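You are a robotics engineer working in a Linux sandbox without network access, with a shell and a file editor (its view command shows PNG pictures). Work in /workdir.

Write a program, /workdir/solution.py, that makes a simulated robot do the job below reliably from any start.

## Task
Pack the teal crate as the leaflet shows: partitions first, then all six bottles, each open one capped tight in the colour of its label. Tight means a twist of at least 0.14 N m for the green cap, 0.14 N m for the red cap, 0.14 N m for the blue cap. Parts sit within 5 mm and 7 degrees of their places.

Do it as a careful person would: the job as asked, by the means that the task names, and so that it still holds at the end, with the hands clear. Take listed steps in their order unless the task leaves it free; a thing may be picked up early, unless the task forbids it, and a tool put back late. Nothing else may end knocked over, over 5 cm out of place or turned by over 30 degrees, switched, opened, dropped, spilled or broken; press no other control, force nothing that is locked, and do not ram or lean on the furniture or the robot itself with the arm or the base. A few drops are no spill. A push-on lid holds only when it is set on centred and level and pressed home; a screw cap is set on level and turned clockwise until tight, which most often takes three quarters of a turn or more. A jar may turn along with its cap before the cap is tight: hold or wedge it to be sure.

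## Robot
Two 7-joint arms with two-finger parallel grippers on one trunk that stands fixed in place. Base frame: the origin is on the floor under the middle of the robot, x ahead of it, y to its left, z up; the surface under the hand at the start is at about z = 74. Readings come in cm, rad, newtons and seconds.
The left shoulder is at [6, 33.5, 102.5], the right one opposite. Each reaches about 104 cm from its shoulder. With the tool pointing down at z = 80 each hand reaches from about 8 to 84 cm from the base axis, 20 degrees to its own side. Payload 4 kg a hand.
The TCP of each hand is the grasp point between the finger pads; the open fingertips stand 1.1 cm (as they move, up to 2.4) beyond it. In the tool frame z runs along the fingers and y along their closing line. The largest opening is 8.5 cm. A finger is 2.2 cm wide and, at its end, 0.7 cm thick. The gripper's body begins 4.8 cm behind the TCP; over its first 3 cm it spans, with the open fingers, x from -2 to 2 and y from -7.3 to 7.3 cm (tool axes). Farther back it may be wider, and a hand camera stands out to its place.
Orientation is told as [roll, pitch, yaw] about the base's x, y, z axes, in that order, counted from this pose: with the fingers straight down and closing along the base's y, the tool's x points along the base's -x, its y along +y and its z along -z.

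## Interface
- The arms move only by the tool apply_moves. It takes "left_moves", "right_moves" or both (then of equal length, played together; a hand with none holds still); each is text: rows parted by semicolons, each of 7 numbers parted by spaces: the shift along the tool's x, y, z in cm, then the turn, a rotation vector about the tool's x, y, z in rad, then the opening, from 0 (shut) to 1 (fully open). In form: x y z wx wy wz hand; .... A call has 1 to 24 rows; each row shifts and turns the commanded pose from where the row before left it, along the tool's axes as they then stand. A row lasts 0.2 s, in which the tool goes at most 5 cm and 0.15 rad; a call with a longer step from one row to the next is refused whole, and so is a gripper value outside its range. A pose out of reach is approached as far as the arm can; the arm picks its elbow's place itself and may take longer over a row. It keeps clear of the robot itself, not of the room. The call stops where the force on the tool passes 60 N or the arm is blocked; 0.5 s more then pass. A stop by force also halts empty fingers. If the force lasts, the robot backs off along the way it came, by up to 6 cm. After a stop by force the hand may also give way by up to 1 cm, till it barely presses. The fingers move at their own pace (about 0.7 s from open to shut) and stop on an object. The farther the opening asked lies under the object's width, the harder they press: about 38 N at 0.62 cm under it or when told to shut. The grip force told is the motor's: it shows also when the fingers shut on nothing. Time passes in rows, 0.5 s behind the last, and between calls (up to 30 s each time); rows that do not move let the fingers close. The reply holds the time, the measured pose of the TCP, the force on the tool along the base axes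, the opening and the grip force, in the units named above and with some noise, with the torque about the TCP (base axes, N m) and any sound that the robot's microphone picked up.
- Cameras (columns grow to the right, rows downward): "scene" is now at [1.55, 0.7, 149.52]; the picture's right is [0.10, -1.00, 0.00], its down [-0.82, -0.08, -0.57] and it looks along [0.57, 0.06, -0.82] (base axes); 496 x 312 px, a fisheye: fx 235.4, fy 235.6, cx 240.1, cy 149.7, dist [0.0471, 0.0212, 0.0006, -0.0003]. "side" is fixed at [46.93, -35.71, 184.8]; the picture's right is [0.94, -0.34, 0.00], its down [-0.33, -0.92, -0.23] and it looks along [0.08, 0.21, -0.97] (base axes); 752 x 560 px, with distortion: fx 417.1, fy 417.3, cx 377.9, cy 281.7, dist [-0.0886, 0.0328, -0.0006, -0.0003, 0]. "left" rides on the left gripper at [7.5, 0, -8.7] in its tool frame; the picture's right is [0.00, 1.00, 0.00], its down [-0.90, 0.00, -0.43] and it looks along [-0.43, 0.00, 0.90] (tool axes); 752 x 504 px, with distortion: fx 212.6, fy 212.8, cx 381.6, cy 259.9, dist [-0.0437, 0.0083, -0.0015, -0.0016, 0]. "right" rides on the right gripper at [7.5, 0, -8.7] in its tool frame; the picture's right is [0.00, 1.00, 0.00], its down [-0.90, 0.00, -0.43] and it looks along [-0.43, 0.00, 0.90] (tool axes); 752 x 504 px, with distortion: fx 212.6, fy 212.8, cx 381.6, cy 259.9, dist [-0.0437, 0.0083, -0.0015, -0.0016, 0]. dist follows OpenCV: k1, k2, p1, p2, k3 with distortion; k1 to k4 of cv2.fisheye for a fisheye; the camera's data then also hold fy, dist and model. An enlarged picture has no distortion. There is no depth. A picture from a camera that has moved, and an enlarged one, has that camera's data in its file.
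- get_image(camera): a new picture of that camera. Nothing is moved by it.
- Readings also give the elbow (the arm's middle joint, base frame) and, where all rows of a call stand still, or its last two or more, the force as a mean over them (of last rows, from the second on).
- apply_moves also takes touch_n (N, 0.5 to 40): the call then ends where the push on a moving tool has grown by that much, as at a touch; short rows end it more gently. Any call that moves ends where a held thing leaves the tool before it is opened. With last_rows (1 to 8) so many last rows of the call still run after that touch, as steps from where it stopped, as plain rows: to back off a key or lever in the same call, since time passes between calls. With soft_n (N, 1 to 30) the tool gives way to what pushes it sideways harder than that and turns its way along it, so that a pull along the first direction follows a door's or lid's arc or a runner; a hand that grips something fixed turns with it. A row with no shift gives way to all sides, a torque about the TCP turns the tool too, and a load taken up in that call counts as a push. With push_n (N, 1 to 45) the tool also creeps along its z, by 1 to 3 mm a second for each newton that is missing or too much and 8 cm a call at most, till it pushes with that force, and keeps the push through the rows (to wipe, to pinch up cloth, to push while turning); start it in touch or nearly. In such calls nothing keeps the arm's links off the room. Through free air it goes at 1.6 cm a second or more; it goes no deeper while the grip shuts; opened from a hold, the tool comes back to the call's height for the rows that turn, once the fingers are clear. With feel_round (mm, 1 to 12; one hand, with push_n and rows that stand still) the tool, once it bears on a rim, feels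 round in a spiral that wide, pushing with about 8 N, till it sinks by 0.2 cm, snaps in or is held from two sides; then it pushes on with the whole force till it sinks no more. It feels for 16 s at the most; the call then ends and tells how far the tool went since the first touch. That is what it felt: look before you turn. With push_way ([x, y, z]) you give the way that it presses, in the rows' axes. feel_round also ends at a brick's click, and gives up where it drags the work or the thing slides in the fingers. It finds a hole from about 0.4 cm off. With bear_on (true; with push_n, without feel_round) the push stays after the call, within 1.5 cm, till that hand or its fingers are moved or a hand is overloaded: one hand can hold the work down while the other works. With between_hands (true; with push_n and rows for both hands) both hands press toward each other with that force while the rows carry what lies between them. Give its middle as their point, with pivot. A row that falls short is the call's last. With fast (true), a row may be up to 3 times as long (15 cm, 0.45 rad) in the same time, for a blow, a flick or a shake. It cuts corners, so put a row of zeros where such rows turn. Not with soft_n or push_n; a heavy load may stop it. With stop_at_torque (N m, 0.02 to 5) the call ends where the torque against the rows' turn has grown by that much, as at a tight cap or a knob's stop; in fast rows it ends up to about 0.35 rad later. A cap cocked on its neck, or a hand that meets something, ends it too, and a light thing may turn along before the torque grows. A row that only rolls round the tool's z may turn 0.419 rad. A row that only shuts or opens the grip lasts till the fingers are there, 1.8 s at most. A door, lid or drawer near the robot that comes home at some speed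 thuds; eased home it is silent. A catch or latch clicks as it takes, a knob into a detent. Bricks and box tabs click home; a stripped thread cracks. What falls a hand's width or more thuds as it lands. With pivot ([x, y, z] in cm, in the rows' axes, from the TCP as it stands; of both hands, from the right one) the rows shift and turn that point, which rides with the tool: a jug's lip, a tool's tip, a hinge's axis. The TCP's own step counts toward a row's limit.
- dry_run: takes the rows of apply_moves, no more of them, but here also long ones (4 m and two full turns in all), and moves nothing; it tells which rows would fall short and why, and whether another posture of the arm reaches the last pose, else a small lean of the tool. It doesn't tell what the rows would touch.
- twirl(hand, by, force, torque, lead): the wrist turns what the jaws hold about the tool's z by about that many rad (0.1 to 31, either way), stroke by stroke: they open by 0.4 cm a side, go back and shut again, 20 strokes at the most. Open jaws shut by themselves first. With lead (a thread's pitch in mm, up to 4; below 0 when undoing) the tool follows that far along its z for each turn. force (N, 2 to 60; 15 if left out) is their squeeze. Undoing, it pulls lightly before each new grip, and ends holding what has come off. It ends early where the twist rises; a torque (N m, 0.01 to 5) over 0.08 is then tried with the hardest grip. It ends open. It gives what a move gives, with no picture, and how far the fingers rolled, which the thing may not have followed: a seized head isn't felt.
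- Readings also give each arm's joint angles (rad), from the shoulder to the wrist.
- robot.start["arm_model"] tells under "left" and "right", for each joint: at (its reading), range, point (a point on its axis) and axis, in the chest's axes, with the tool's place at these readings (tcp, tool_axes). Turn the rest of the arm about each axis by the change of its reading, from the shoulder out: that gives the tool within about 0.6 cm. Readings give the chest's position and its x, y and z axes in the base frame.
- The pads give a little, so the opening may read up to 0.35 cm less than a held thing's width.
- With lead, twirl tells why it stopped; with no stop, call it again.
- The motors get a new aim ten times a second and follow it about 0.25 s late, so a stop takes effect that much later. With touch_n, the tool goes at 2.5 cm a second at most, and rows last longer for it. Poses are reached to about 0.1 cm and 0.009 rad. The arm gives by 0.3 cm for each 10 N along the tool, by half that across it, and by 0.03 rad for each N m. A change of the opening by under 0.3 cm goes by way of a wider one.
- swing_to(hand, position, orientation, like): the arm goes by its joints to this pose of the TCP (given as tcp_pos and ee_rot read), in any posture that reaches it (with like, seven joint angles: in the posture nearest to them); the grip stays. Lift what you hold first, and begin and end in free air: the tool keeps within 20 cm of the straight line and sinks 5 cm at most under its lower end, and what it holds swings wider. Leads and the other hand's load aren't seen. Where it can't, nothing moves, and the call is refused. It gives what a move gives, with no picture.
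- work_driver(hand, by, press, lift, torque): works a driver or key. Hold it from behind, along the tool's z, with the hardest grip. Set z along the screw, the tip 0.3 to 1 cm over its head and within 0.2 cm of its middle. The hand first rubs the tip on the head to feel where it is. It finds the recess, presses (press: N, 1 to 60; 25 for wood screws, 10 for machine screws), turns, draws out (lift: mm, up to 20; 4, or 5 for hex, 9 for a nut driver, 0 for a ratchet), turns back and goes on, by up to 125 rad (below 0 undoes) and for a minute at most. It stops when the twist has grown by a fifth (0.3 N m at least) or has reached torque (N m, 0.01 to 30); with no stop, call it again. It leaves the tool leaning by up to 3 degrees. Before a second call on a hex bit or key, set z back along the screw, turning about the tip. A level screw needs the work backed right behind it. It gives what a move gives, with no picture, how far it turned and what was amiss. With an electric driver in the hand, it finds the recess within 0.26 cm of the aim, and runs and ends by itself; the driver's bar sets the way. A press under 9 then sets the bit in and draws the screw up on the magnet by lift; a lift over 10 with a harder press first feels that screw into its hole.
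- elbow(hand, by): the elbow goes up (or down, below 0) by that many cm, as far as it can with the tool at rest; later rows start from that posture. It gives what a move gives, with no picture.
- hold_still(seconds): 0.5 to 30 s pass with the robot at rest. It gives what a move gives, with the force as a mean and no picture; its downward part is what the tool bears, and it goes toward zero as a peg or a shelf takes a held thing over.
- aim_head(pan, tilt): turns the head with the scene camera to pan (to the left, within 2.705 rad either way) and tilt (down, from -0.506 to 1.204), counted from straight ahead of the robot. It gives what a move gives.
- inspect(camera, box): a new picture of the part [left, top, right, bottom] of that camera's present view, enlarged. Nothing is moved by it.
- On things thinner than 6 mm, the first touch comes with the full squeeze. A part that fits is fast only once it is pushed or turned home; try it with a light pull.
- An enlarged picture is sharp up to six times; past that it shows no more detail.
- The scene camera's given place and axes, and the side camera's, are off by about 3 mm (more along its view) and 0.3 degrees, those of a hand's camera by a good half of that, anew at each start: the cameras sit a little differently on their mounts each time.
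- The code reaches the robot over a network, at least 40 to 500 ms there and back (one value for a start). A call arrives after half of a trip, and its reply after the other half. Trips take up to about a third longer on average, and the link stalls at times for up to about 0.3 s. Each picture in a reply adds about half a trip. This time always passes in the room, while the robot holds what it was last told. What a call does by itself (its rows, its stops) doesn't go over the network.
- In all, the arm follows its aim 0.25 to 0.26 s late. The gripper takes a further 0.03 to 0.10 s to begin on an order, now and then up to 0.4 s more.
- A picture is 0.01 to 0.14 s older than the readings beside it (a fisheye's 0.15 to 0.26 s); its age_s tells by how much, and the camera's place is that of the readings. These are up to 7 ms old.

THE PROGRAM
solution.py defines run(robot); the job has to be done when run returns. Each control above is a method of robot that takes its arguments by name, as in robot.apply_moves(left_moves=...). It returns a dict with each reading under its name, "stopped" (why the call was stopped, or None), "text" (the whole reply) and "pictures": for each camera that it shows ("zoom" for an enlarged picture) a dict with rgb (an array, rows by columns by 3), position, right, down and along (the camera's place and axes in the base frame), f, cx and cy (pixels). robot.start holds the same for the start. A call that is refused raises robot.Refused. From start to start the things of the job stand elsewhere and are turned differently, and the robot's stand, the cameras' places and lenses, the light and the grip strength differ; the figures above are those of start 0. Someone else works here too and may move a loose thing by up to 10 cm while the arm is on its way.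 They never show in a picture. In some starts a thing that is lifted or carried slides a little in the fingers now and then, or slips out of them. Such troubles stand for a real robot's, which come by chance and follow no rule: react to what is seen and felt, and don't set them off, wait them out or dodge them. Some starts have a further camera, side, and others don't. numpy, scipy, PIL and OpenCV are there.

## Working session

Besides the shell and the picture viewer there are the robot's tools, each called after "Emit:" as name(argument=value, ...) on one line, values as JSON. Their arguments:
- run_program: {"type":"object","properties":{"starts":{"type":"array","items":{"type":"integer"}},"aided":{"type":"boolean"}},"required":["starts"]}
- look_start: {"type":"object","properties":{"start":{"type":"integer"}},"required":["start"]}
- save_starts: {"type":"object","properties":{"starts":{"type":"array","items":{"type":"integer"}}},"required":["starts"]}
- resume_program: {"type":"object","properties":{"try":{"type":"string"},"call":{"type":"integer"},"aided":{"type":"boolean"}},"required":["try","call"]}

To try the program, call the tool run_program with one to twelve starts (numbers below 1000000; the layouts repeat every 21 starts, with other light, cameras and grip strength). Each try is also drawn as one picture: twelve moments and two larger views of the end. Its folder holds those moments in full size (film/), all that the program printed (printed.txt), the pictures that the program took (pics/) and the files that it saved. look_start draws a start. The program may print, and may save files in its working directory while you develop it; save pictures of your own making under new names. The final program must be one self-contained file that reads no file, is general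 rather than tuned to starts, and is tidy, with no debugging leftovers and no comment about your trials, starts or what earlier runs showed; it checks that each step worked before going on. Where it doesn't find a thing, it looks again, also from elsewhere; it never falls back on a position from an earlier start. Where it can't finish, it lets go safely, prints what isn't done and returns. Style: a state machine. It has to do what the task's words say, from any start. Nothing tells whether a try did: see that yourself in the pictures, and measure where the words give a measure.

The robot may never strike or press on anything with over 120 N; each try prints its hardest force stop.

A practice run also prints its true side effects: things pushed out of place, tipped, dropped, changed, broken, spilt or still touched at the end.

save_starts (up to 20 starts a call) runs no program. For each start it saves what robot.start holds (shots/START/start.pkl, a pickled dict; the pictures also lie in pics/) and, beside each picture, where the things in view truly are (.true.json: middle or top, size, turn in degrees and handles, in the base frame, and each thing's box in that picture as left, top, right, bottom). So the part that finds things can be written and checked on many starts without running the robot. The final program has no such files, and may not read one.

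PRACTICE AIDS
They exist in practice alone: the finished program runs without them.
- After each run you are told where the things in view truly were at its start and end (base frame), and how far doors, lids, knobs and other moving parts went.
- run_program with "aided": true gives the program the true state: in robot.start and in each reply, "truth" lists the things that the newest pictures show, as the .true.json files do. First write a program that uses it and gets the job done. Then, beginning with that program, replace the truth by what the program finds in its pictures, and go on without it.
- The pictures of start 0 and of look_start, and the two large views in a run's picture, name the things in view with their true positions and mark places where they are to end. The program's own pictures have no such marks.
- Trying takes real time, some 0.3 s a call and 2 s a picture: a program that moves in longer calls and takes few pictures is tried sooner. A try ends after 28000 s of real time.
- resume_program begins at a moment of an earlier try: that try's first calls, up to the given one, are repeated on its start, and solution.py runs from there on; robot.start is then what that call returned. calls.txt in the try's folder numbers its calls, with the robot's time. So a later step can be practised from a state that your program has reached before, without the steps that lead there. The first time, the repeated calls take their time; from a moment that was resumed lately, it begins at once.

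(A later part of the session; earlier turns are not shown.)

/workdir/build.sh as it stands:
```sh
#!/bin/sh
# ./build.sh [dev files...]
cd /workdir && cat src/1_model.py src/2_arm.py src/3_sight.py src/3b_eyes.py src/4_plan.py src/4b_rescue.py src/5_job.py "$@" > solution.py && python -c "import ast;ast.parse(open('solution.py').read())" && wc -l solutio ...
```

```bash
cd /workdir; cat src/3b_eyes.py; cat dev/watch.py; cat dev/w.py dev/two.sh dev/sub.py dev/show.sh
```

```text
def ring_middle(picture, point):
    """Where, near the point, lies the middle of the rings that a bottle's mouth shows from straight above."""
    offsets = np.arange(-0.6, 0.61, 0.03)
    middles = point + grid(offsets, offsets, [0])
    rings = np.array([ring(radius, 0, 28) for radius in np.arange(0.7, 1.7, 0.035)])
    colours = picture.read(cv2.GaussianBlur(picture.rgb, None, 1.5), middles[:, None, None] + rings)[0]
    steps = np.tanh(15 * np.diff(colours, axis=1)).mean(2)
    return middles[(steps ** 2).sum((1, 2)).argmax()]


# The least score with which a thing counts as found, the same where it is expected and seen steeply from above,
# and how far from a frame its outline is looked for.
SURE = {"leaflet": 0.15, "crate": 0.3, "holder": 0.2, "plate": 0.3, "bottle": 0.14, "cap": 0.22}
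LIKELY = {"crate": 0.2, "holder": 0.2, "plate": 0.15, "bottle": 0.055, "cap": 0.16}
SPREAD = {"leaflet": (0.6, 0.6, 0, 0, 0, 0.04), "crate": (0.6, 0.6, 0, 0, 0, 0.06), "holder": (0.6, 0.6, 0, 0, 0, 0.06),
          "plate": (0.3, 0.1, 0, 0, 0, 0.005), "bottle": (0.4, 0.4, 0, 0, 0, 0), "cap": (0.4, 0.4, 0, 0, 0, 0)}
WORKSPACE = (38, 94), (-64, 58)


def places(thing, reach=None):
    """Frames on the table, all over it or within reach of the thing, so close together that none is missed."""
    step = 1.2 if thing.round else 2.0
    if reach is None:
        xs, ys = (np.arange(*span, step) for span in WORKSPACE)
    else:
        xs, ys = thing.position[:2, None] + step * np.arange(-(reach // step), reach // step + 1)
    yaw = -np.pi / 2 if thing.frame is None else pose_of(thing.frame)[5]
    x, y, yaw = grid(xs, ys, [0] if thing.round else yaw + np.arange(-6, 6) * np.pi / 12).T
    return at(x, y, TABLE, yaw=yaw)


class Eyes:
    """Takes the pictures and keeps the things' frames up to date."""

    def __init__(self, robot, arms, things):
        self.robot, self.arms, self.things = robot, {arm.name: arm for arm in arms}, things
        self.lenses = dict(robot.start["pictures"])
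        self.mounts = {arm.name: np.linalg.inv(frame(arm.pose)) @ camera_frame(self.lenses[arm.name]) for arm in arms}
        self.corrections = {arm.name: np.eye(4) for arm in arms}
        self.head_shift = np.zeros(3)
        self.table_colours = {}
        robot.aim_head(pan=0.0, tilt=0.9)
        self.lenses["scene"] = robot.get_image(camera="scene")["pictures"]["scene"]

    # Pictures

    def box(self, camera, points):
        """The part of a camera's view in which the points lie."""
        lens, arm = self.lenses[camera], self.arms.get(camera)
        local = carried(np.linalg.inv(frame(arm.pose) @ self.mounts[camera] if arm else camera_frame(lens)), points)
        radius = np.minimum(np.arctan2(norm(local[:, :2]), local[:, 2]), 1.2)
        if lens.get("model") != "fisheye":
            radius = np.tan(radius)
        radius *= 1 + lens["dist"][0] * radius ** 2 + lens["dist"][1] * radius ** 4
        pixels = local[:, :2] * (lens["f"] * radius / norm(local[:, :2]))[:, None] + (lens["cx"], lens["cy"])
        size = np.array(lens["rgb"].shape[1::-1]) - 1
        low = np.clip(pixels.min(0), 0, size - 40)
        return [int(value) for value in (*low, *np.clip(pixels.max(0), low + 40, size))]

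    def robot_solids(self, camera):
        """The parts of the robot that may be in a camera's way."""
        solids, cube = [], grid(*[(-6, 6)] * 3)
        for name, arm in self.arms.items():
            solids += [carried(frame(arm.pose), grid(*box) * (1, side, 1))
                       for box in hand_boxes(arm.width)[:4 if name == camera else None] for side in (1, -1)]
            if name != camera:
                solids += [point + cube for point in arm.links(arm.joints)]
        return solids

    def picture(self, camera, points):
        """An enlarged picture of the points, with its colours relative to the table's."""
        arm = self.arms.get(camera)
        data = (arm or self.arms["left"]).call("inspect", camera=camera, box=self.box(camera, points))["pictures"]["zoom"]
        place = camera_frame(data)
        if arm:
            mount = self.mounts[camera]
            place[:3, 3] = arm.pose[:3] + place[:3, :3] @ mount[:3, :3].T @ mount[:3, 3]
            place = place @ self.corrections[camera]
        else:
            place[:3, 3] += self.head_shift
        picture = Picture(data, place, self.robot_solids(camera))
        colour = picture.table_colour()
        if colour is not None:
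            self.table_colours[camera] = colour
        picture.rgb /= self.table_colours.get(camera, 170.0)
        return picture

    def overview(self, camera, ys=WORKSPACE[1]):
        return self.picture(camera, grid(np.linspace(*WORKSPACE[0], 5), np.linspace(*ys, 7), (TABLE, CLEAR)))

    def head_views(self):
        return [self.overview("scene", ys) for ys in ((WORKSPACE[1][0], 6), (-10, WORKSPACE[1][1]))]

    def mask(self, pictures, thing):
        """Marks what the other things hide of the given one."""
        solids, lookalikes = [], []
        for other in self.things:
            if other.frame is None or other is thing or other.bottle and other.packed:
                continue
            if other is not thing.bottle or not thing.packed:
                (lookalikes if other.colour == thing.colour else solids).extend(other.solids())
        for picture in pictures:
            picture.hide_behind(solids, lookalikes)

    # Calibration

    def calibrate_hand(self, arm, pictures, crate):
        """Finds how the hand's camera sits on its mount, from pictures of the crate from several sides."""
        def place(change, picture):
            return picture.camera @ np.linalg.inv(picture.camera @ frame(change[6:])) @ crate.frame @ frame(change[:6])

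        self.mask(pictures, crate)
        fit = align(crate.pieces(), pictures, place, [0.3, 0.3, 0, 0, 0, 0.015] + [0.17] * 3 + [0.003] * 3)
        if fit.quality < 0.6:
            raise Trouble(f"its pictures from the {arm.name} hand do not agree")
        self.corrections[arm.name] = self.corrections[arm.name] @ frame(fit.change[6:])
        self.put(crate, crate.frame @ frame(fit.change[:6]))

    def calibrate_head(self, crate):
        pictures = [self.picture("scene", crate.surroundings(8))]
        self.mask(pictures, crate)
        seen = seek(crate.pieces(), pictures, places(crate, 2), SPREAD["crate"])
        if seen.score > SURE["crate"]:
            self.head_shift += crate.position - seen.frame[:3, 3]

    # Finding things

    def put(self, thing, place):
        """Notes a thing's new frame; what stands in it has moved along."""
        for part in self.things:
            if part.base is thing and part.frame is not None:
                part.frame = place @ np.linalg.inv(thing.frame) @ part.frame
        thing.frame = place

    def find(self, thing, pictures, frames, least=SURE):
        """Looks for the thing near the given frames. Tells whether it is there."""
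        self.mask(pictures, thing)
        return self.accept(thing, seek(thing.pieces(), pictures, frames, SPREAD[thing.kind]), least[thing.kind])

    def accept(self, thing, seen, least):
        if seen.score > least:
            self.put(thing, seen.frame)
        return seen.score > least

    def find_tumbled(self, thing, pictures, points):
        """Looks for a part that may lie any way round, at the given points. Tells whether it is there."""
        self.mask(pictures, thing)
        if not self.accept(thing, seek_tumbled(thing, pictures, points), 1.2 * SURE[thing.kind]):
            return False
        if thing.kind != "bottle":
            ways = sorted((thing.frame, thing.frame @ at(z=thing.height, roll=np.pi)), key=lambda way: -way[2, 2])
            upper, lower = (unevenness(pictures, carried(way, thing.plain_patch())) for way in ways)
            thing.frame = ways[int(upper > (0.22 if thing.round else lower))]
        thing.rest()
        return True

    def find_plates(self, pictures, holder):
        """Finds the partitions that are not yet packed in the holder's grooves, the long one first.

        If only one of two short ones is there, it counts as the second.
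        """
        def best(plate, groove):
            room = 9.6 - plate.length / 2
            x, y = grid(np.arange(-room, room, 0.2), groove + np.arange(-0.6, 0.7, 0.2)).T
            return seek(plate.pieces(), pictures, holder.frame @ at(x, y, GROOVE_FLOOR), SPREAD["plate"])

        plates = [thing for thing in self.things if thing.kind == "plate" and not thing.packed]
        for plate in plates:
            plate.frame, plate.base = None, holder
        self.mask(pictures, plates[0])
        shorts = {groove: best(plates[-1], groove) for groove in GROOVES}
        for plate in sorted(plates[::-1], key=lambda plate: -plate.length):
            seen = {groove: best(plate, groove) for groove in shorts}
            groove = max(seen, key=lambda groove: seen[groove].score)
            if self.accept(plate, seen[groove], max(SURE["plate"], 0.7 * shorts[groove].score)):
                del shorts[groove]
            else:
                plate.lose()

    def locate(self, arm, thing):
        """Looks closely at a thing where it is thought to be, if need be with the head too. Tells whether it is there."""
        in_holder, pictures = thing.base and not thing.packed, []
        for camera in (arm.name, "scene"):
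            pictures.append(self.picture(camera, thing.base.surroundings(2) if in_holder else thing.surroundings(2.5)))
            if in_holder and not self.find(thing.base, pictures, places(thing.base, 2), LIKELY):
                continue
            self.mask(pictures, thing)
            pieces, fallen = thing.pieces(), thing.fallen
            spread, pivot = (np.repeat((0.3, 0.03), 3), thing.middle) if fallen else (np.array(SPREAD[thing.kind]), None)
            seen = [sight(pieces, pictures, thing.frame, share * spread, pivot)
                    for share in (0.5, 1.2, 3.0)[:3 if fallen else 1 + thing.round]]
            if thing.base is None and not fallen:
                seen.append(seek(pieces, pictures, places(thing, 2.5), spread))
            if self.accept(thing, max(seen, key=lambda sighting: sighting.score), LIKELY[thing.kind]):
                if fallen:
                    thing.rest()
                return True
        return False

    def locate_mouth(self, arm, bottle):
        """Finds the mouth of an open bottle that stands right under the hand's camera."""
        mouth = bottle.position + (0, 0, 13.0)
        bottle.frame = at(*ring_middle(self.picture(arm.name, mouth + ring(3, 0)), mouth) - (0, 0, 13.0))

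    def refresh(self, arm):
        """Looks over the table and follows the loose things that have been moved. Tells whether there were any."""
        pictures, moved = [self.overview("scene"), self.overview(arm.name)], False
        for thing in self.things:
            if thing.frame is not None and thing.base is None and thing is not arm.load and not thing.fallen:
                self.mask(pictures, thing)
                before, frames = thing.frame, places(thing, 12)
                here, *around = colour_scores(thing.pieces(), np.vstack([before[None], frames]), pictures)
                gone = here < 0.8 * max(around) and (thing.kind != "cap" or here < 0.2)
                if gone and self.find(thing, pictures, frames):
                    moved |= distance(before, thing.frame) > 1
        return moved

    def in_hand(self, arm, hold):
        """The hand's frame in that of its load, as seen. A partition shows only its edge to the hand that holds it."""
        load, hand = arm.load, frame(arm.pose)
        cameras, swing = (self.lenses.keys() - {"side"}, 0.08) if load.kind == "plate" else ([arm.name], 0.02)
        pictures = [self.picture(camera, load.surroundings(2)) for camera in sorted(cameras)]
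        self.mask(pictures, load)
        seen = sight(load.pieces(), pictures, hand @ np.linalg.inv(hold), (0.15, 0.03, 0.5, 0, swing, 0),
                     hand @ at(z=-1.4))
        return np.linalg.inv(seen.frame) @ hand


# ---- dev only: logging
import pickle, time, traceback
np.set_printoptions(precision=2, suppress=True, linewidth=200)
TRUE_NAME = {"crate": "refill crate", "first short partition": "short partition", "second short partition": "short partition"}
DEV = dict(state="", seen=[], n=0, packer=None, calls=0, T0=time.time(), truth=[])
def say(*a):
    with open("log.txt", "a") as f: print(*a, file=f)
def note(truth):
    if not truth: return
    DEV["truth"] = truth
    names = {t["name"] for t in truth}
    keep = [t for t in DEV["seen"] if t["name"] not in names or (t["name"] == "short partition" and sum(u["name"] == "short partition" for u in truth) < 2 and all(norm(np.subtract(t["centre"], u["centre"])) > 3 for u in truth if u["name"] == t["name"]))]
    for t in truth:
        old = [u for u in DEV["seen"] if u["name"] == t["name"]]
        pk = DEV["packer"]
        if old and pk and TRUE_NAME.get(pk.thing.name, pk.thing.name) != t["name"] and min(norm(np.subtract(u["centre"], t["centre"])) for u in old) > 0.7:
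            say("   TRUE MOVE", t["name"], [u["centre"] for u in old], "->", t["centre"], "tilt", t["tilt"], "yaw", t["yaw"])
    DEV["seen"] = keep + list(truth)
def versus(thing, F):
    c = [t for t in DEV["seen"] if t["name"] == TRUE_NAME.get(thing.name, thing.name)]
    if not c or thing.kind == "leaflet": return ""
    mid = lambda t: carried(F, np.array([[0, 0, t["size"][2] / 2]]))[0]
    t = min(c, key=lambda t: norm(np.subtract(t["centre"], mid(t))))
    s = f"err {mid(t) - t['centre']}"
    if not thing.round: s += f" yaw {(np.degrees(pose_of(F)[5]) - t['yaw'] + 90) % 180 - 90:.1f}"
    return s + (f" TILT {t['tilt']}" if t["tilt"] else "") + ("" if any(t is u for u in DEV["truth"]) else " (old)")
class Spy:
    def __init__(self, robot): self._r = robot; self.start = robot.start; self.Refused = robot.Refused; note(robot.start.get("truth"))
    def __getattr__(self, k):
        f = getattr(self._r, k)
        def g(**a):
            try: r = f(**a)
            except self.Refused as e:
                arm = [x for x in DEV["packer"].arms if x.name == a.get("hand", x.name)][0]
                say("   refused", k, str(e)[:40], arm.joints, np.array(a.get("like", 0)), np.array(a.get("position", 0))); raise
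            DEV["calls"] += 1
            if k in ("inspect", "get_image"): note(r.get("truth"))
            if r.get("stopped"): say("   stop:", DEV["calls"], str(r["stopped"])[:150])
            snd = [l for l in r.get("text", "").splitlines() if "sound" in l.lower() or "thud" in l.lower() or "crack" in l.lower()]
            if snd: say("   sound:", snd)
            if k == "inspect": DEV["zoom"] = r["pictures"]["zoom"]
            return r
        return g
def patch(cls, name):
    def deco(g):
        f = getattr(cls, name); setattr(cls, name, lambda self, *a, **k: g(f, self, *a, **k))
    return deco
@patch(Eyes, "picture")
def _(f, self, camera, points):
    p = f(self, camera, points); d = dict(DEV["zoom"]); d["rgb"] = cv2.imencode(".png", d["rgb"])[1]; pk = DEV["packer"]
    pickle.dump(dict(pic=d, n=DEV["n"], arm=camera, cam=p.camera, table=self.table_colours.get(camera, 170.0), tag=DEV["state"], name=pk.thing.name, solids=self.robot_solids(camera),
                     hands={a.name: (a.pose, a.width, a.load and a.load.name, a.hold) for a in pk.arms}, seen=list(DEV["seen"]), truth=DEV["truth"], time=pk.arm.readings["time_s"],
                     belief={t.name: (t.frame, t.base and t.base.name, t.capped) for t in self.things}), open("log.pkl", "ab"))
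    DEV["n"] += 1
    return p
@patch(Eyes, "accept")
def _(f, self, thing, seen, least):
    r = f(self, thing, seen, least)
    say(f"   see#{DEV['n'] - 1} {thing.name}: {'ok' if r else 'NO'} {seen.score:.2f}={seen.colour:.2f}*{seen.fit.quality:.2f} n{seen.fit.points}", pose_of(seen.frame)[[0, 1, 2, 5]], f"t{np.degrees(lean_of(seen.frame)):.0f}", versus(thing, seen.frame))
    return r
@patch(Eyes, "calibrate_hand")
def _(f, self, arm, pictures, crate):
    f(self, arm, pictures, crate); c = pose_of(self.corrections[arm.name]); say("   cal", arm.name, c[:3], np.degrees(c[3:]), versus(crate, crate.frame))
@patch(Eyes, "calibrate_head")
def _(f, self, crate):
    f(self, crate); say("   cal head", self.head_shift)
@patch(Eyes, "locate_mouth")
def _(f, self, arm, bottle):
    b = bottle.frame; r = f(self, arm, bottle); say(f"   mouth#{DEV['n'] - 1} moved", bottle.position - b[:3, 3], versus(bottle, bottle.frame)); return r
@patch(Eyes, "in_hand")
def _(f, self, arm, *a):
    h = f(self, arm, *a); hand = frame(arm.pose); pk = DEV["packer"]
    d = pose_of(h @ np.linalg.inv(arm.grasp.hold))
    say(f"   inhand#{DEV['n'] - 1} vs plan {d[:3]} {np.degrees(d[4]):.1f} w {arm.width} plan:", versus(arm.load, hand @ np.linalg.inv(arm.grasp.hold)), "seen:", versus(arm.load, hand @ np.linalg.inv(h)))
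    return h
@patch(Arm, "move")
def _(f, self, *poses, **k):
    r = f(self, *poses, **k)
    if r or "push_n" in k or "touch_n" in k: say(f"   move {'stopped' if r else 'done'} off {(self.pose - poses[-1])}", "F", self.reading("ft_force"), "T", self.reading("torque"), "w", self.width)
    return r
@patch(Arm, "wait")
def _(f, self, *a):
    f(self, *a)
    if DEV["state"] == "tighten": say("   twist", self.reading("torque"), self.reading("ft_force"), self.width, self.reading("gripper_force"), round(self.pose[5], 2))
def watch(name):
    @patch(Packer, name)
    def _(f, self):
        DEV["state"], DEV["packer"] = name, self; t0 = time.process_time()
        say(f"{self.arm.readings['time_s']:7.1f} c{DEV['calls']} {name} [{self.thing.name}] real {time.time() - DEV['T0']:.0f}")
        try: return f(self)
        except Trouble as e:
            say("   TROUBLE", e)
            if DEV.get("quit"): self.thing.failures = 99
            raise
        except Exception: say(traceback.format_exc()); print(traceback.format_exc()); self.thing.failures = 99; raise
        finally: say(f"     .. {self.arm.name} {self.arm.aim} cpu {time.process_time() - t0:.1f}")
for _n in "survey calibrate choose_side choose_part find_partitions approach grasp lift carry line_up insert screw release hold_bottle take_cap tighten let_go inspect_work recover look_in_crate finish find_fallen lift_fallen hand_over land shove".split():
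    if hasattr(Packer, _n): watch(_n)
def run(robot):
    pickle.dump(dict(robot.start), open("start.pkl", "wb"))
    Packer(Spy(robot)).run()
"""Offline access to the pictures logged by watch.py."""
import sys;sys.path.insert(0,'/workdir/dev');sys.path.insert(0,'/workdir')
import logs,time,copy,pickle,collections,glob,os
exec(''.join(open(f'/workdir/src/{f}.py').read() for f in('1_model','2_arm','3_sight','3b_eyes','4_plan','4b_rescue')))
np.set_printoptions(precision=2,suppress=True,linewidth=170)
TRUE_NAME={"crate":"refill crate","first short partition":"short partition","second short partition":"short partition"}
def things_of(e):
    T=[Thing('leaflet','leaflet','paper'),Thing('crate','crate','teal')]+parts_list()+[Thing('partition holder','holder','wood')]
    D={t.name:t for t in T}
    for t in T: t.frame,b,t.capped=e['belief'][t.name][:3];t.base=b and D[b]
    return D
def true_item(e,thing,near=None):
    c=[t for t in e['seen'] if t['name']==TRUE_NAME.get(thing.name,thing.name)]
    near=thing.position if near is None else near
    return min(c,key=lambda t:norm(np.subtract(t['centre'],near)))
def true_of(e,thing,near=None):
    t=true_item(e,thing,near)
    F=at(*t['centre'][:2],t['centre'][2]-t['size'][2]/2,yaw=np.radians(t['yaw']))
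    if thing.kind in('bottle','cap'): F=at(*F[:3,3])
    elif thing.frame is not None and F[:3,0]@thing.frame[:3,0]<0: F=F@at(yaw=np.pi)
    if abs(F[2,3]-74)<0.08: F[2,3]=74
    return F
def picture(e):
    d=dict(e['pic']);d['rgb']=logs.rgb(e)
    p=Picture(d,e['cam'],e['solids']);p.raw=d['rgb'];p.rgb/=e['table'];return p
def mask(pics,T,thing):
    o=Eyes.__new__(Eyes);o.things=list(T.values());o.mask(pics,thing)
def draw(p,pieces,F,col=(255,0,255),im=None,r=10):
    im=p.raw.copy() if im is None else im
    P,o,c=p.contour(pieces,F)
    for u in p.project(carried(F,P)): cv2.circle(im,(int(u[0]*16),int(u[1]*16)),r,col,-1,cv2.LINE_AA,4)
    return im
#!/bin/sh
# two.sh script args...: runs parts 0 and 1 side by side
s=$1; shift
OMP_NUM_THREADS=1 python $s "$@" 0 > /workdir/tmp/a.txt 2>&1 &
OMP_NUM_THREADS=1 python $s "$@" 1 > /workdir/tmp/b.txt 2>&1; wait
cat /workdir/tmp/a.txt /workdir/tmp/b.txt | sort -n
def sub(path, *pairs):
    path='/workdir/'+path;s=open(path).read()
    for a,b in zip(pairs[::2],pairs[1::2]):
        assert s.count(a)==1,(path,a,s.count(a))
        s=s.replace(a,b)
    open(path,'w').write(s)
#!/bin/sh
# show.sh run from to : the log between two robot times, short
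awk -v a=$2 -v b=$3 '/^ *[0-9]+\.[0-9] c[0-9]+ /{on=($1>=a && $1<=b)} on' /workdir/runs/$1/log.txt | grep -v '^     \.\.' | grep -v choose_part | sed -e 's/the force on the tool changed by.*/touch/' -e 's/; the commanded pose.*//' -e 's/  */ /g' | cut -c1-170
```

```bash
cd /workdir; ./build.sh; python -m pyflakes solution.py 2>&1 | head; awk 'length>120' solution.py | wc -l
```

```text
2156 solution.py
python3.13: No module named pyflakes
9
```

Emit:
run_program(starts=[147,148,149,150,151,152,153,154,155,156,157])

```text
start 147: the program ran to its end; ended at 1171 s after 723 calls; force stops 0; side effects: none; picture: runs/025_start147/film.png
truly, at the start (base frame, cm): refill crate middle [55.8, -3.1, 77.4], turned 141.0 degrees; long partition middle [75.5, 20.3, 77.6], turned -70.0 degrees; short partition middle [67.7, 19.6, 77.6], turned -70.0 degrees; short partition middle [72.6, 17.1, 77.6], turned -70.0 degrees; ketchup bottle middle [60.2, 41.1, 81.2], turned 128.0 degrees; fish sauce bottle middle [54.9, -24.5, 81.2], turned 137.0 degrees; chilli sauce bottle middle [51.1, 17.9, 81.2], turned -31.0 degrees; vinegar bottle middle [84.9, -32.2, 81.0], turned -37.0 degrees; soy sauce bottle middle [73.0, 2.9, 81.0], turned -70.0 degrees; cooking oil bottle middle [68.8, -50.3, 81.0], turned 22.0 degrees; green cap middle [62.3, -44.9, 74.8], turned -9.0 degrees; red cap middle [49.7, -37.0, 74.8], turned 55.0 degrees; blue cap middle [71.3, -4.7, 74.8], turned -30.0 degrees; partition holder middle [72.0, 19.0, 75.0], turned -70.0 degrees
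truly, at the end (base frame, cm): refill crate middle [55.9, -3.1, 77.4], turned 139.0 degrees; long partition middle [55.9, -3.0, 77.5], turned -41.0 degrees; short partition middle [53.8, -1.2, 77.5], turned -131.0 degrees; short partition middle [57.9, -4.8, 77.5], turned -131.0 degrees; ketchup bottle middle [53.7, 2.6, 81.7], turned 128.0 degrees; fish sauce bottle middle [57.5, -0.9, 81.7], turned 137.0 degrees; chilli sauce bottle middle [61.9, -4.6, 81.7], turned -31.0 degrees; vinegar bottle middle [50.1, -1.8, 81.5], turned 82.0 degrees; soy sauce bottle middle [53.9, -4.9, 81.5], turned 56.0 degrees; cooking oil bottle middle [58.4, -8.7, 81.5], turned 156.0 degrees; green cap middle [50.1, -1.8, 88.0], turned -10.0 degrees; red cap middle [53.9, -4.9, 88.0], turned 0.0 degrees; blue cap middle [58.4, -8.7, 88.0], turned 15.0 degrees
The crate is packed and the caps are tight.

start 148: the program ran to its end; ended at 1207 s after 734 calls; force stops 0; side effects: none; picture: runs/025_start148/film.png
truly, at the start (base frame, cm): refill crate middle [55.7, 3.5, 77.4], turned -172.0 degrees; long partition middle [69.0, 28.9, 77.6], turned -78.0 degrees; short partition middle [61.2, 29.3, 77.6], turned -78.0 degrees; short partition middle [65.7, 26.2, 77.6], turned -78.0 degrees; ketchup bottle middle [47.7, 44.5, 81.2], turned -157.0 degrees; fish sauce bottle middle [47.9, 30.7, 81.2], turned 75.0 degrees; chilli sauce bottle middle [60.3, 48.7, 81.2], turned 154.0 degrees; vinegar bottle middle [56.8, -8.7, 81.0], turned -159.0 degrees; soy sauce bottle middle [54.6, -25.4, 81.0], turned 105.0 degrees; cooking oil bottle middle [49.3, -15.2, 81.0], turned 79.0 degrees; green cap middle [66.7, -8.0, 74.8], turned -23.0 degrees; red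 cap middle [74.4, -12.3, 74.8], turned -42.0 degrees; blue cap middle [73.0, -29.2, 74.8], turned 132.0 degrees; partition holder middle [65.3, 28.1, 75.0], turned -78.0 degrees
truly, at the end (base frame, cm): refill crate middle [55.7, 3.5, 77.4], turned -174.0 degrees; long partition middle [55.7, 3.5, 77.5], turned 6.0 degrees; short partition middle [53.1, 3.2, 77.5], turned -84.0 degrees; short partition middle [58.4, 3.7, 77.5], turned -84.0 degrees; ketchup bottle middle [61.1, 1.3, 81.7], turned -157.0 degrees; fish sauce bottle middle [56.0, 0.8, 81.7], turned 74.0 degrees; chilli sauce bottle middle [50.6, 0.3, 81.7], turned 154.0 degrees; vinegar bottle middle [60.9, 6.6, 81.5], turned -35.0 degrees; soy sauce bottle middle [55.3, 6.4, 81.5], turned -130.0 degrees; cooking oil bottle middle [49.9, 5.7, 81.5], turned -155.0 degrees; green cap middle [60.9, 6.6, 88.0], turned -79.0 degrees; red cap middle [55.3, 6.4, 88.0], turned -66.0 degrees; blue cap middle [49.9, 5.7, 88.0], turned 123.0 degrees
The crate is packed and the caps are tight.

start 149: the program ran to its end; ended at 1212 s after 769 calls; force stops 0; side effects: none; picture: runs/025_start149/film.png
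truly, at the start (base frame, cm): refill crate middle [67.9, -2.0, 77.4], turned 170.0 degrees; long partition middle [72.6, 16.9, 77.6], turned -104.0 degrees; short partition middle [65.7, 20.7, 77.6], turned -104.0 degrees; short partition middle [68.4, 15.9, 77.6], turned -104.0 degrees; ketchup bottle middle [76.0, 37.9, 81.2], turned 27.0 degrees; fish sauce bottle middle [52.5, 20.3, 81.2], turned 46.0 degrees; chilli sauce bottle middle [54.3, 34.3, 81.2], turned -7.0 degrees; vinegar bottle middle [57.2, -53.6, 81.0], turned -36.0 degrees; soy sauce bottle middle [75.9, -22.5, 81.0], turned -3.0 degrees; cooking oil bottle middle [66.2, -41.0, 81.0], turned -145.0 degrees; green cap middle [46.3, -32.0, 74.8], turned -6.0 degrees; red cap middle [57.6, -39.6, 74.8], turned 29.0 degrees; blue cap middle [79.5, -38.3, 74.8], turned 67.0 degrees; partition holder middle [68.9, 17.8, 75.0], turned -104.0 degrees
truly, at the end (base frame, cm): refill crate middle [67.6, -2.1, 77.4], turned 169.0 degrees; long partition middle [67.7, -2.1, 77.5], turned 169.0 degrees; short partition middle [70.3, -2.6, 77.5], turned -102.0 degrees; short partition middle [65.0, -1.6, 77.5], turned -101.0 degrees; ketchup bottle middle [62.8, 1.6, 81.7], turned 26.0 degrees; fish sauce bottle middle [68.1, 0.5, 81.7], turned 46.0 degrees; chilli sauce bottle middle [73.4, -0.5, 81.7], turned -22.0 degrees; vinegar bottle middle [62.2, -3.6, 81.5], turned 86.0 degrees; soy sauce bottle middle [67.1, -4.9, 81.5], turned 139.0 degrees; cooking oil bottle middle [72.6, -5.9, 81.5], turned -22.0 degrees; green cap middle [62.2, -3.6, 88.0], turned -63.0 degrees; red cap middle [67.1, -4.9, 88.0], turned -26.0 degrees; blue cap middle [72.6, -5.9, 88.0], turned 39.0 degrees
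The crate is packed and the caps are tight.

start 150: the program ran to its end; ended at 1156 s after 734 calls; force stops 0; side effects: none; picture: runs/025_start150/film.png
truly, at the start (base frame, cm): refill crate middle [67.5, -11.5, 77.4], turned -168.0 degrees; long partition middle [73.4, 14.9, 77.6], turned -89.0 degrees; short partition middle [65.8, 16.7, 77.6], turned -89.0 degrees; short partition middle [69.7, 12.8, 77.6], turned -89.0 degrees; ketchup bottle middle [58.8, 10.6, 81.2], turned -128.0 degrees; fish sauce bottle middle [49.6, -3.8, 81.2], turned -66.0 degrees; chilli sauce bottle middle [52.2, 28.9, 81.2], turned 166.0 degrees; vinegar bottle middle [68.2, -24.5, 81.0], turned 8.0 degrees; soy sauce bottle middle [51.0, -14.4, 81.0], turned -23.0 degrees; cooking oil bottle middle [59.1, -32.2, 81.0], turned 57.0 degrees; green cap middle [54.1, -54.6, 74.8], turned -40.0 degrees; red cap middle [73.9, -31.8, 74.8], turned 58.0 degrees; blue cap middle [76.2, -56.9, 74.8], turned 51.0 degrees; partition holder middle [69.6, 14.8, 75.0], turned -89.0 degrees
truly, at the end (base frame, cm): refill crate middle [67.5, -11.6, 77.4], turned -169.0 degrees; long partition middle [67.5, -11.7, 77.5], turned 11.0 degrees; short partition middle [64.9, -12.1, 77.5], turned -79.0 degrees; short partition middle [70.2, -11.1, 77.5], turned -79.0 degrees; ketchup bottle middle [73.5, -13.3, 81.7], turned -128.0 degrees; fish sauce bottle middle [68.1, -14.2, 81.7], turned -66.0 degrees; chilli sauce bottle middle [62.7, -15.3, 81.7], turned 150.0 degrees; vinegar bottle middle [72.1, -8.2, 81.5], turned 128.0 degrees; soy sauce bottle middle [67.3, -9.2, 81.5], turned 113.0 degrees; cooking oil bottle middle [62.1, -10.2, 81.5], turned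 -177.0 degrees; green cap middle [72.1, -8.2, 88.0], turned -85.0 degrees; red cap middle [67.3, -9.2, 88.0], turned 14.0 degrees; blue cap middle [62.1, -10.2, 88.0], turned 12.0 degrees
The crate is packed and the caps are tight.

start 151: the program ran to its end; ended at 1725 s after 981 calls; force stops 0; side effects: none; picture: runs/025_start151/film.png
truly, at the start (base frame, cm): refill crate middle [59.8, -2.6, 77.4], turned 92.0 degrees; long partition middle [75.5, 30.7, 77.6], turned -80.0 degrees; short partition middle [67.7, 31.4, 77.6], turned -80.0 degrees; short partition middle [72.1, 28.1, 77.6], turned -80.0 degrees; ketchup bottle middle [60.3, 31.6, 81.2], turned -96.0 degrees; fish sauce bottle middle [47.5, 7.9, 81.2], turned 87.0 degrees; chilli sauce bottle middle [51.9, 39.5, 81.2], turned 103.0 degrees; vinegar bottle middle [52.9, -45.7, 81.0], turned -81.0 degrees; soy sauce bottle middle [52.8, -37.9, 81.0], turned -100.0 degrees; cooking oil bottle middle [62.9, -34.3, 81.0], turned -129.0 degrees; green cap middle [71.9, -45.8, 74.8], turned -8.0 degrees; red cap middle [63.4, -42.6, 74.8], turned 84.0 degrees; blue cap middle [51.6, -31.3, 74.8], turned 1.0 degrees
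truly, at the end (base frame, cm): refill crate middle [51.1, -12.5, 77.4], turned 84.0 degrees; long partition middle [51.2, -12.6, 77.5], turned -96.0 degrees; short partition middle [50.9, -15.2, 77.5], turned 174.0 degrees; short partition middle [51.5, -9.8, 80.5], turned 174.0 degrees; ketchup bottle middle [54.4, -7.4, 81.7], turned -96.0 degrees; fish sauce bottle middle [53.8, -12.8, 81.7], turned 87.0 degrees; chilli sauce bottle middle [53.2, -18.0, 81.7], turned 103.0 degrees; vinegar bottle middle [49.3, -6.8, 81.5], turned 45.0 degrees; soy sauce bottle middle [48.7, -12.5, 81.5], turned 27.0 degrees; cooking oil bottle middle [48.2, -17.6, 81.5], turned -7.0 degrees; green cap middle [49.3, -6.8, 88.0], turned 11.0 degrees; red cap middle [48.7, -12.5, 88.0], turned 31.0 degrees; blue cap middle [48.2, -17.6, 88.0], turned -56.0 degrees
Trouble with the first short partition: the left hand did not get through: stopped in row 18 (left hand): the held thing left the tool; the commanded pose is now the measured one
Trouble with the first short partition: it does not go into its place
Trouble with the green cap: the fingers of the right hand shut to 0.0 cm
The crate is packed and the caps are tight.

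start 152: the program ran to its end; ended at 1229 s after 764 calls; force stops 0; side effects: none; picture: runs/025_start152/film.png
truly, at the start (base frame, cm): refill crate middle [60.6, 1.9, 77.4], turned 33.0 degrees; long partition middle [67.5, 25.1, 77.6], turned -67.0 degrees; short partition middle [59.7, 24.0, 77.6], turned -67.0 degrees; short partition middle [64.8, 21.8, 77.6], turned -67.0 degrees; ketchup bottle middle [50.1, 32.6, 81.2], turned -50.0 degrees; fish sauce bottle middle [42.9, 8.7, 81.2], turned 73.0 degrees; chilli sauce bottle middle [46.8, 45.2, 81.2], turned -27.0 degrees; vinegar bottle middle [56.4, -18.3, 81.0], turned -176.0 degrees; soy sauce bottle middle [64.1, -32.9, 81.0], turned 68.0 degrees; cooking oil bottle middle [73.4, -14.5, 81.0], turned -71.0 degrees; green cap middle [44.5, -12.4, 74.8], turned -147.0 degrees; red cap middle [68.7, -23.5, 74.8], turned -57.0 degrees; blue cap middle [45.5, 1.0, 74.8], turned 23.0 degrees; partition holder middle [64.0, 23.7, 75.0], turned -67.0 degrees
truly, at the end (base frame, cm): refill crate middle [60.7, 2.0, 77.4], turned 33.0 degrees; long partition middle [60.7, 1.9, 77.5], turned -147.0 degrees; short partition middle [63.0, 3.4, 77.5], turned -57.0 degrees; short partition middle [58.5, 0.4, 77.5], turned -57.0 degrees; ketchup bottle middle [66.6, 2.4, 81.7], turned -49.0 degrees; fish sauce bottle middle [62.2, -0.2, 81.7], turned 73.0 degrees; chilli sauce bottle middle [57.7, -3.4, 81.7], turned -27.0 degrees; vinegar bottle middle [63.9, 7.3, 81.5], turned -43.0 degrees; soy sauce bottle middle [58.9, 4.3, 81.5], turned -174.0 degrees; cooking oil bottle middle [55.1, 1.2, 81.5], turned 60.0 degrees; green cap middle [63.9, 7.3, 88.0], turned 166.0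 degrees; red cap middle [58.9, 4.3, 88.0], turned -101.0 degrees; blue cap middle [55.1, 1.2, 88.0], turned -26.0 degrees
Trouble with the first short partition: the left hand did not get through: stopped in row 7 (left hand): the held thing left the tool; the commanded pose is now the measured one
The crate is packed and the caps are tight.

start 153: the program ran to its end; ended at 2505 s after 759 calls; force stops 0; side effects: none; picture: runs/025_start153/film.png
truly, at the start (base frame, cm): refill crate middle [57.3, -8.5, 77.4], turned 18.0 degrees; long partition middle [72.9, 20.7, 77.6], turned -91.0 degrees; short partition middle [65.3, 22.9, 77.6], turned -91.0 degrees; short partition middle [69.1, 18.8, 77.6], turned -91.0 degrees; ketchup bottle middle [58.0, 15.5, 81.2], turned -94.0 degrees; fish sauce bottle middle [53.8, 6.0, 81.2], turned -81.0 degrees; chilli sauce bottle middle [60.6, 34.2, 81.2], turned -25.0 degrees; vinegar bottle middle [69.4, -49.7, 81.0], turned -75.0 degrees; soy sauce bottle middle [64.9, -23.4, 81.0], turned -10.0 degrees; cooking oil bottle middle [77.8, -27.6, 81.0], turned -179.0 degrees; green cap middle [52.3, -40.9, 74.8], turned -42.0 degrees; red cap middle [67.1, -38.9, 74.8], turned 170.0 degrees; blue cap middle [57.2, -22.4, 74.8], turned 150.0 degrees; partition holder middle [69.1, 20.8, 75.0], turned -91.0 degrees
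truly, at the end (base frame, cm): refill crate middle [57.7, -8.5, 77.4], turned 18.0 degrees; long partition middle [57.7, -8.5, 77.5], turned -162.0 degrees; short partition middle [55.1, -9.3, 77.5], turned -72.0 degrees; short partition middle [60.2, -7.7, 77.5], turned -72.0 degrees; ketchup bottle middle [63.9, -9.5, 81.7], turned -94.0 degrees; fish sauce bottle middle [58.5, -11.0, 81.7], turned -81.0 degrees; chilli sauce bottle middle [53.5, -12.8, 81.7], turned -25.0 degrees; vinegar bottle middle [61.7, -4.3, 81.5], turned -83.0 degrees; soy sauce bottle middle [59.1, -29.7, 81.0], turned -14.0 degrees; cooking oil bottle middle [77.8, -27.6, 81.0], turned -179.0 degrees; green cap middle [52.3, -40.9, 74.8], turned -42.0 degrees; red cap middle [67.1, -38.9, 74.8], turned 170.0 degrees; blue cap middle [57.2, -22.4, 74.8], turned 150.0 degrees
Trouble with the soy sauce bottle: the right hand did not get through: stopped in row 10 (right hand): the held thing left the tool; the commanded pose is now the measured one
Trouble with the soy sauce bottle: it is nowhere to be seen
Trouble with the soy sauce bottle: it is nowhere to be seen
Trouble with the soy sauce bottle: it is nowhere to be seen
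Trouble with the soy sauce bottle: it is nowhere to be seen
Trouble with the soy sauce bottle: it is nowhere to be seen
Trouble with the soy sauce bottle: it is nowhere to be seen
Trouble with the soy sauce bottle: it is nowhere to be seen
Not done: the soy sauce bottle is not in its place; the cooking oil bottle is not in its place; the green cap is not in its place; the red cap is not in its place; the blue cap is not in its place

start 154: the program ran to its end; ended at 1206 s after 709 calls; force stops 0; side effects: none; picture: runs/025_start154/film.png
truly, at the start (base frame, cm): refill crate middle [55.3, 3.1, 77.4], turned -167.0 degrees; long partition middle [80.6, 29.7, 77.6], turned -87.0 degrees; short partition middle [72.9, 31.3, 77.6], turned -87.0 degrees; short partition middle [76.9, 27.5, 77.6], turned -87.0 degrees; ketchup bottle middle [60.0, 24.9, 81.2], turned -141.0 degrees; fish sauce bottle middle [64.9, -15.2, 81.2], turned -52.0 degrees; chilli sauce bottle middle [50.6, 34.8, 81.2], turned 65.0 degrees; vinegar bottle middle [64.3, -27.6, 81.0], turned 176.0 degrees; soy sauce bottle middle [78.2, -27.7, 81.0], turned 134.0 degrees; cooking oil bottle middle [75.0, -17.7, 81.0], turned 78.0 degrees; green cap middle [54.0, -15.7, 74.8], turned 15.0 degrees; red cap middle [47.7, -28.3, 74.8], turned 92.0 degrees; blue cap middle [72.9, -43.7, 74.8], turned 169.0 degrees; partition holder middle [76.8, 29.5, 75.0], turned -87.0 degrees
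truly, at the end (base frame, cm): refill crate middle [55.3, 3.2, 77.4], turned -167.0 degrees; long partition middle [55.4, 3.1, 77.5], turned -167.0 degrees; short partition middle [58.0, 3.8, 77.5], turned -77.0 degrees; short partition middle [52.8, 2.5, 77.5], turned -77.0 degrees; ketchup bottle middle [61.1, 1.7, 81.7], turned -141.0 degrees; fish sauce bottle middle [55.9, 0.4, 81.7], turned -52.0 degrees; chilli sauce bottle middle [50.6, -0.7, 81.7], turned 65.0 degrees; vinegar bottle middle [60.1, 6.7, 81.5], turned -58.0 degrees; soy sauce bottle middle [55.1, 5.7, 81.5], turned -108.0 degrees; cooking oil bottle middle [49.7, 4.8, 81.5], turned -163.0 degrees; green cap middle [60.1, 6.7, 88.0], turned -36.0 degrees; red cap middle [55.1, 5.7, 88.0], turned 30.0 degrees; blue cap middle [49.7, 4.8, 88.0], turned -170.0 degrees
The crate is packed and the caps are tight.

start 155: the program ran to its end; ended at 1472 s after 993 calls; force stops 0; side effects: none; picture: runs/025_start155/film.png
truly, at the start (base frame, cm): refill crate middle [69.2, 3.3, 77.4], turned 92.0 degrees; long partition middle [78.2, 30.6, 77.6], turned -121.0 degrees; short partition middle [72.7, 36.3, 77.6], turned -121.0 degrees; short partition middle [73.9, 30.9, 77.6], turned -121.0 degrees; ketchup bottle middle [62.9, 17.9, 81.2], turned -173.0 degrees; fish sauce bottle middle [49.5, 12.0, 81.2], turned 34.0 degrees; chilli sauce bottle middle [52.0, 34.8, 81.2], turned 21.0 degrees; vinegar bottle middle [62.7, -39.1, 81.0], turned -1.0 degrees; soy sauce bottle middle [57.5, -19.5, 81.0], turned 76.0 degrees; cooking oil bottle middle [74.6, -20.5, 81.0], turned 8.0 degrees; green cap middle [64.3, -25.5, 74.8], turned 132.0 degrees; red cap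 middle [55.7, -28.2, 74.8], turned 84.0 degrees; blue cap middle [51.8, 3.6, 74.8], turned 105.0 degrees; partition holder middle [75.0, 32.6, 75.0], turned -121.0 degrees
truly, at the end (base frame, cm): refill crate middle [69.4, 3.3, 77.4], turned 92.0 degrees; long partition middle [69.5, 3.3, 77.5], turned -88.0 degrees; short partition middle [69.3, 6.1, 77.5], turned -178.0 degrees; short partition middle [69.6, 0.6, 77.5], turned -178.0 degrees; ketchup bottle middle [71.8, 9.0, 81.7], turned -173.0 degrees; fish sauce bottle middle [72.3, 3.3, 81.7], turned 34.0 degrees; chilli sauce bottle middle [72.4, -1.9, 81.7], turned 21.0 degrees; vinegar bottle middle [66.6, 8.6, 81.5], turned 107.0 degrees; soy sauce bottle middle [66.6, 3.4, 81.5], turned -159.0 degrees; cooking oil bottle middle [66.7, -2.3, 81.5], turned 126.0 degrees; green cap middle [66.6, 8.6, 88.0], turned 61.0 degrees; red cap middle [66.6, 3.4, 88.0], turned 29.0 degrees; blue cap middle [66.7, -2.3, 88.0], turned 41.0 degrees
The crate is packed and the caps are tight.

start 156: the program ran to its end; ended at 1231 s after 747 calls; force stops 0; side effects: none; picture: runs/025_start156/film.png
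truly, at the start (base frame, cm): refill crate middle [56.2, -22.0, 77.4], turned -83.0 degrees; long partition middle [69.1, 19.1, 77.6], turned -110.0 degrees; short partition middle [62.6, 23.6, 77.6], turned -110.0 degrees; short partition middle [64.8, 18.5, 77.6], turned -110.0 degrees; ketchup bottle middle [43.8, 6.4, 81.2], turned -41.0 degrees; fish sauce bottle middle [43.5, 18.7, 81.2], turned -90.0 degrees; chilli sauce bottle middle [53.0, 15.4, 81.2], turned 103.0 degrees; vinegar bottle middle [73.4, -45.5, 81.0], turned -5.0 degrees; soy sauce bottle middle [68.7, -24.0, 81.0], turned -30.0 degrees; cooking oil bottle middle [74.0, -16.5, 81.0], turned -103.0 degrees; green cap middle [67.4, -39.7, 74.8], turned 82.0 degrees; red cap middle [58.5, -48.3, 74.8], turned -166.0 degrees; blue cap middle [45.6, -4.2, 74.8], turned -8.0 degrees; partition holder middle [65.5, 20.4, 75.0], turned -110.0 degrees
truly, at the end (base frame, cm): refill crate middle [56.3, -21.8, 77.4], turned -84.0 degrees; long partition middle [56.4, -21.8, 77.5], turned -84.0 degrees; short partition middle [56.6, -24.4, 77.5], turned -175.0 degrees; short partition middle [56.1, -19.1, 77.5], turned -174.0 degrees; ketchup bottle middle [58.7, -16.0, 81.7], turned -41.0 degrees; fish sauce bottle middle [59.0, -21.6, 81.7], turned -90.0 degrees; chilli sauce bottle middle [59.7, -26.8, 81.7], turned 103.0 degrees; vinegar bottle middle [53.2, -16.5, 81.5], turned 119.0 degrees; soy sauce bottle middle [53.7, -22.2, 81.5], turned 93.0 degrees; cooking oil bottle middle [54.5, -27.6, 81.5], turned 27.0 degrees; green cap middle [53.2, -16.5, 88.0], turned 55.0 degrees; red cap middle [53.7, -22.2, 88.0], turned 153.0 degrees; blue cap middle [54.5, -27.6, 88.0], turned -61.0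 degrees
The crate is packed and the caps are tight.

start 157: the program ran to its end; ended at 1300 s after 770 calls; force stops 0; side effects: none; picture: runs/025_start157/film.png
truly, at the start (base frame, cm): refill crate middle [62.9, 4.1, 77.4], turned 99.0 degrees; long partition middle [72.7, 34.5, 77.6], turned -102.0 degrees; short partition middle [65.7, 38.0, 77.6], turned -102.0 degrees; short partition middle [68.6, 33.3, 77.6], turned -102.0 degrees; ketchup bottle middle [54.3, 48.6, 81.2], turned 123.0 degrees; fish sauce bottle middle [47.3, 24.9, 81.2], turned -160.0 degrees; chilli sauce bottle middle [48.9, 36.6, 81.2], turned -176.0 degrees; vinegar bottle middle [45.7, -15.2, 81.0], turned 117.0 degrees; soy sauce bottle middle [48.6, -1.3, 81.0], turned 47.0 degrees; cooking oil bottle middle [70.3, -16.8, 81.0], turned -129.0 degrees; green cap middle [57.0, -34.7, 74.8], turned -103.0 degrees; red cap middle [55.9, -14.7, 74.8], turned 86.0 degrees; blue cap middle [66.9, -9.9, 74.8], turned -76.0 degrees; partition holder middle [69.0, 35.3, 75.0], turned -102.0 degrees
truly, at the end (base frame, cm): refill crate middle [62.6, 4.1, 77.4], turned 99.0 degrees; long partition middle [62.7, 4.1, 77.5], turned -81.0 degrees; short partition middle [63.1, 1.4, 77.5], turned -171.0 degrees; short partition middle [62.3, 6.8, 77.5], turned -171.0 degrees; ketchup bottle middle [64.4, 9.8, 81.7], turned 123.0 degrees; fish sauce bottle middle [65.5, 4.5, 81.7], turned -160.0 degrees; chilli sauce bottle middle [66.2, -0.8, 81.7], turned -176.0 degrees; vinegar bottle middle [59.2, 8.9, 81.5], turned -124.0 degrees; soy sauce bottle middle [59.9, 3.6, 81.5], turned -161.0 degrees; cooking oil bottle middle [61.2, -1.8, 81.5],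 turned -3.0 degrees; green cap middle [59.2, 8.9, 88.0], turned -124.0 degrees; red cap middle [59.9, 3.6, 88.0], turned 57.0 degrees; blue cap middle [61.2, -1.8, 88.0], turned 94.0 degrees
The crate is packed and the caps are tight.
```

```bash
cd /workdir; ls runs/025_start151 runs/025_start151/film; ls runs/025_start151/pics | wc -l; ls runs/025_start151/pics | head -20; head -30 runs/025_start151/calls.txt | cut -c1-200
```

```text
runs/025_start151:
calls.txt
film
film.png
pics
printed.txt
solution.py

runs/025_start151/film:
00_0s.png
01_57s.png
02_115s.png
03_189s.png
04_310s.png
05_433s.png
06_542s.png
07_747s.png
08_1025s.png
09_1266s.png
10_1484s.png
11_1725s.png
690
000_left.json
000_left.png
000_right.json
000_right.png
000_scene.json
000_scene.png
000_side.json
000_side.png
002_scene.json
002_scene.png
007_zoom.json
007_zoom.png
008_zoom.json
008_zoom.png
009_zoom.json
009_zoom.png
010_zoom.json
010_zoom.png
014_zoom.json
014_zoom.png
1 1.3 s aim_head
2 1.5 s get_image
3 13.8 s swing_to
4 26.0 s swing_to
5 26.1 s inspect
6 26.5 s inspect
7 26.8 s inspect
8 27.1 s inspect
9 41.8 s swing_to
10 43.1 s apply_moves
11 43.5 s inspect
12 44.1 s inspect
13 45.5 s apply_moves
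14 50.4 s swing_to
15 50.6 s inspect
16 56.8 s swing_to
17 58.2 s apply_moves
18 58.4 s inspect
19 59.9 s apply_moves
20 64.9 s swing_to
21 65.1 s inspect
22 76.8 s swing_to
23 80.6 s swing_to
24 80.8 s inspect
25 81.3 s inspect
26 86.3 s swing_to
27 87.6 s apply_moves
28 87.8 s inspect
29 89.3 s apply_moves
30 95.2 s swing_to
```

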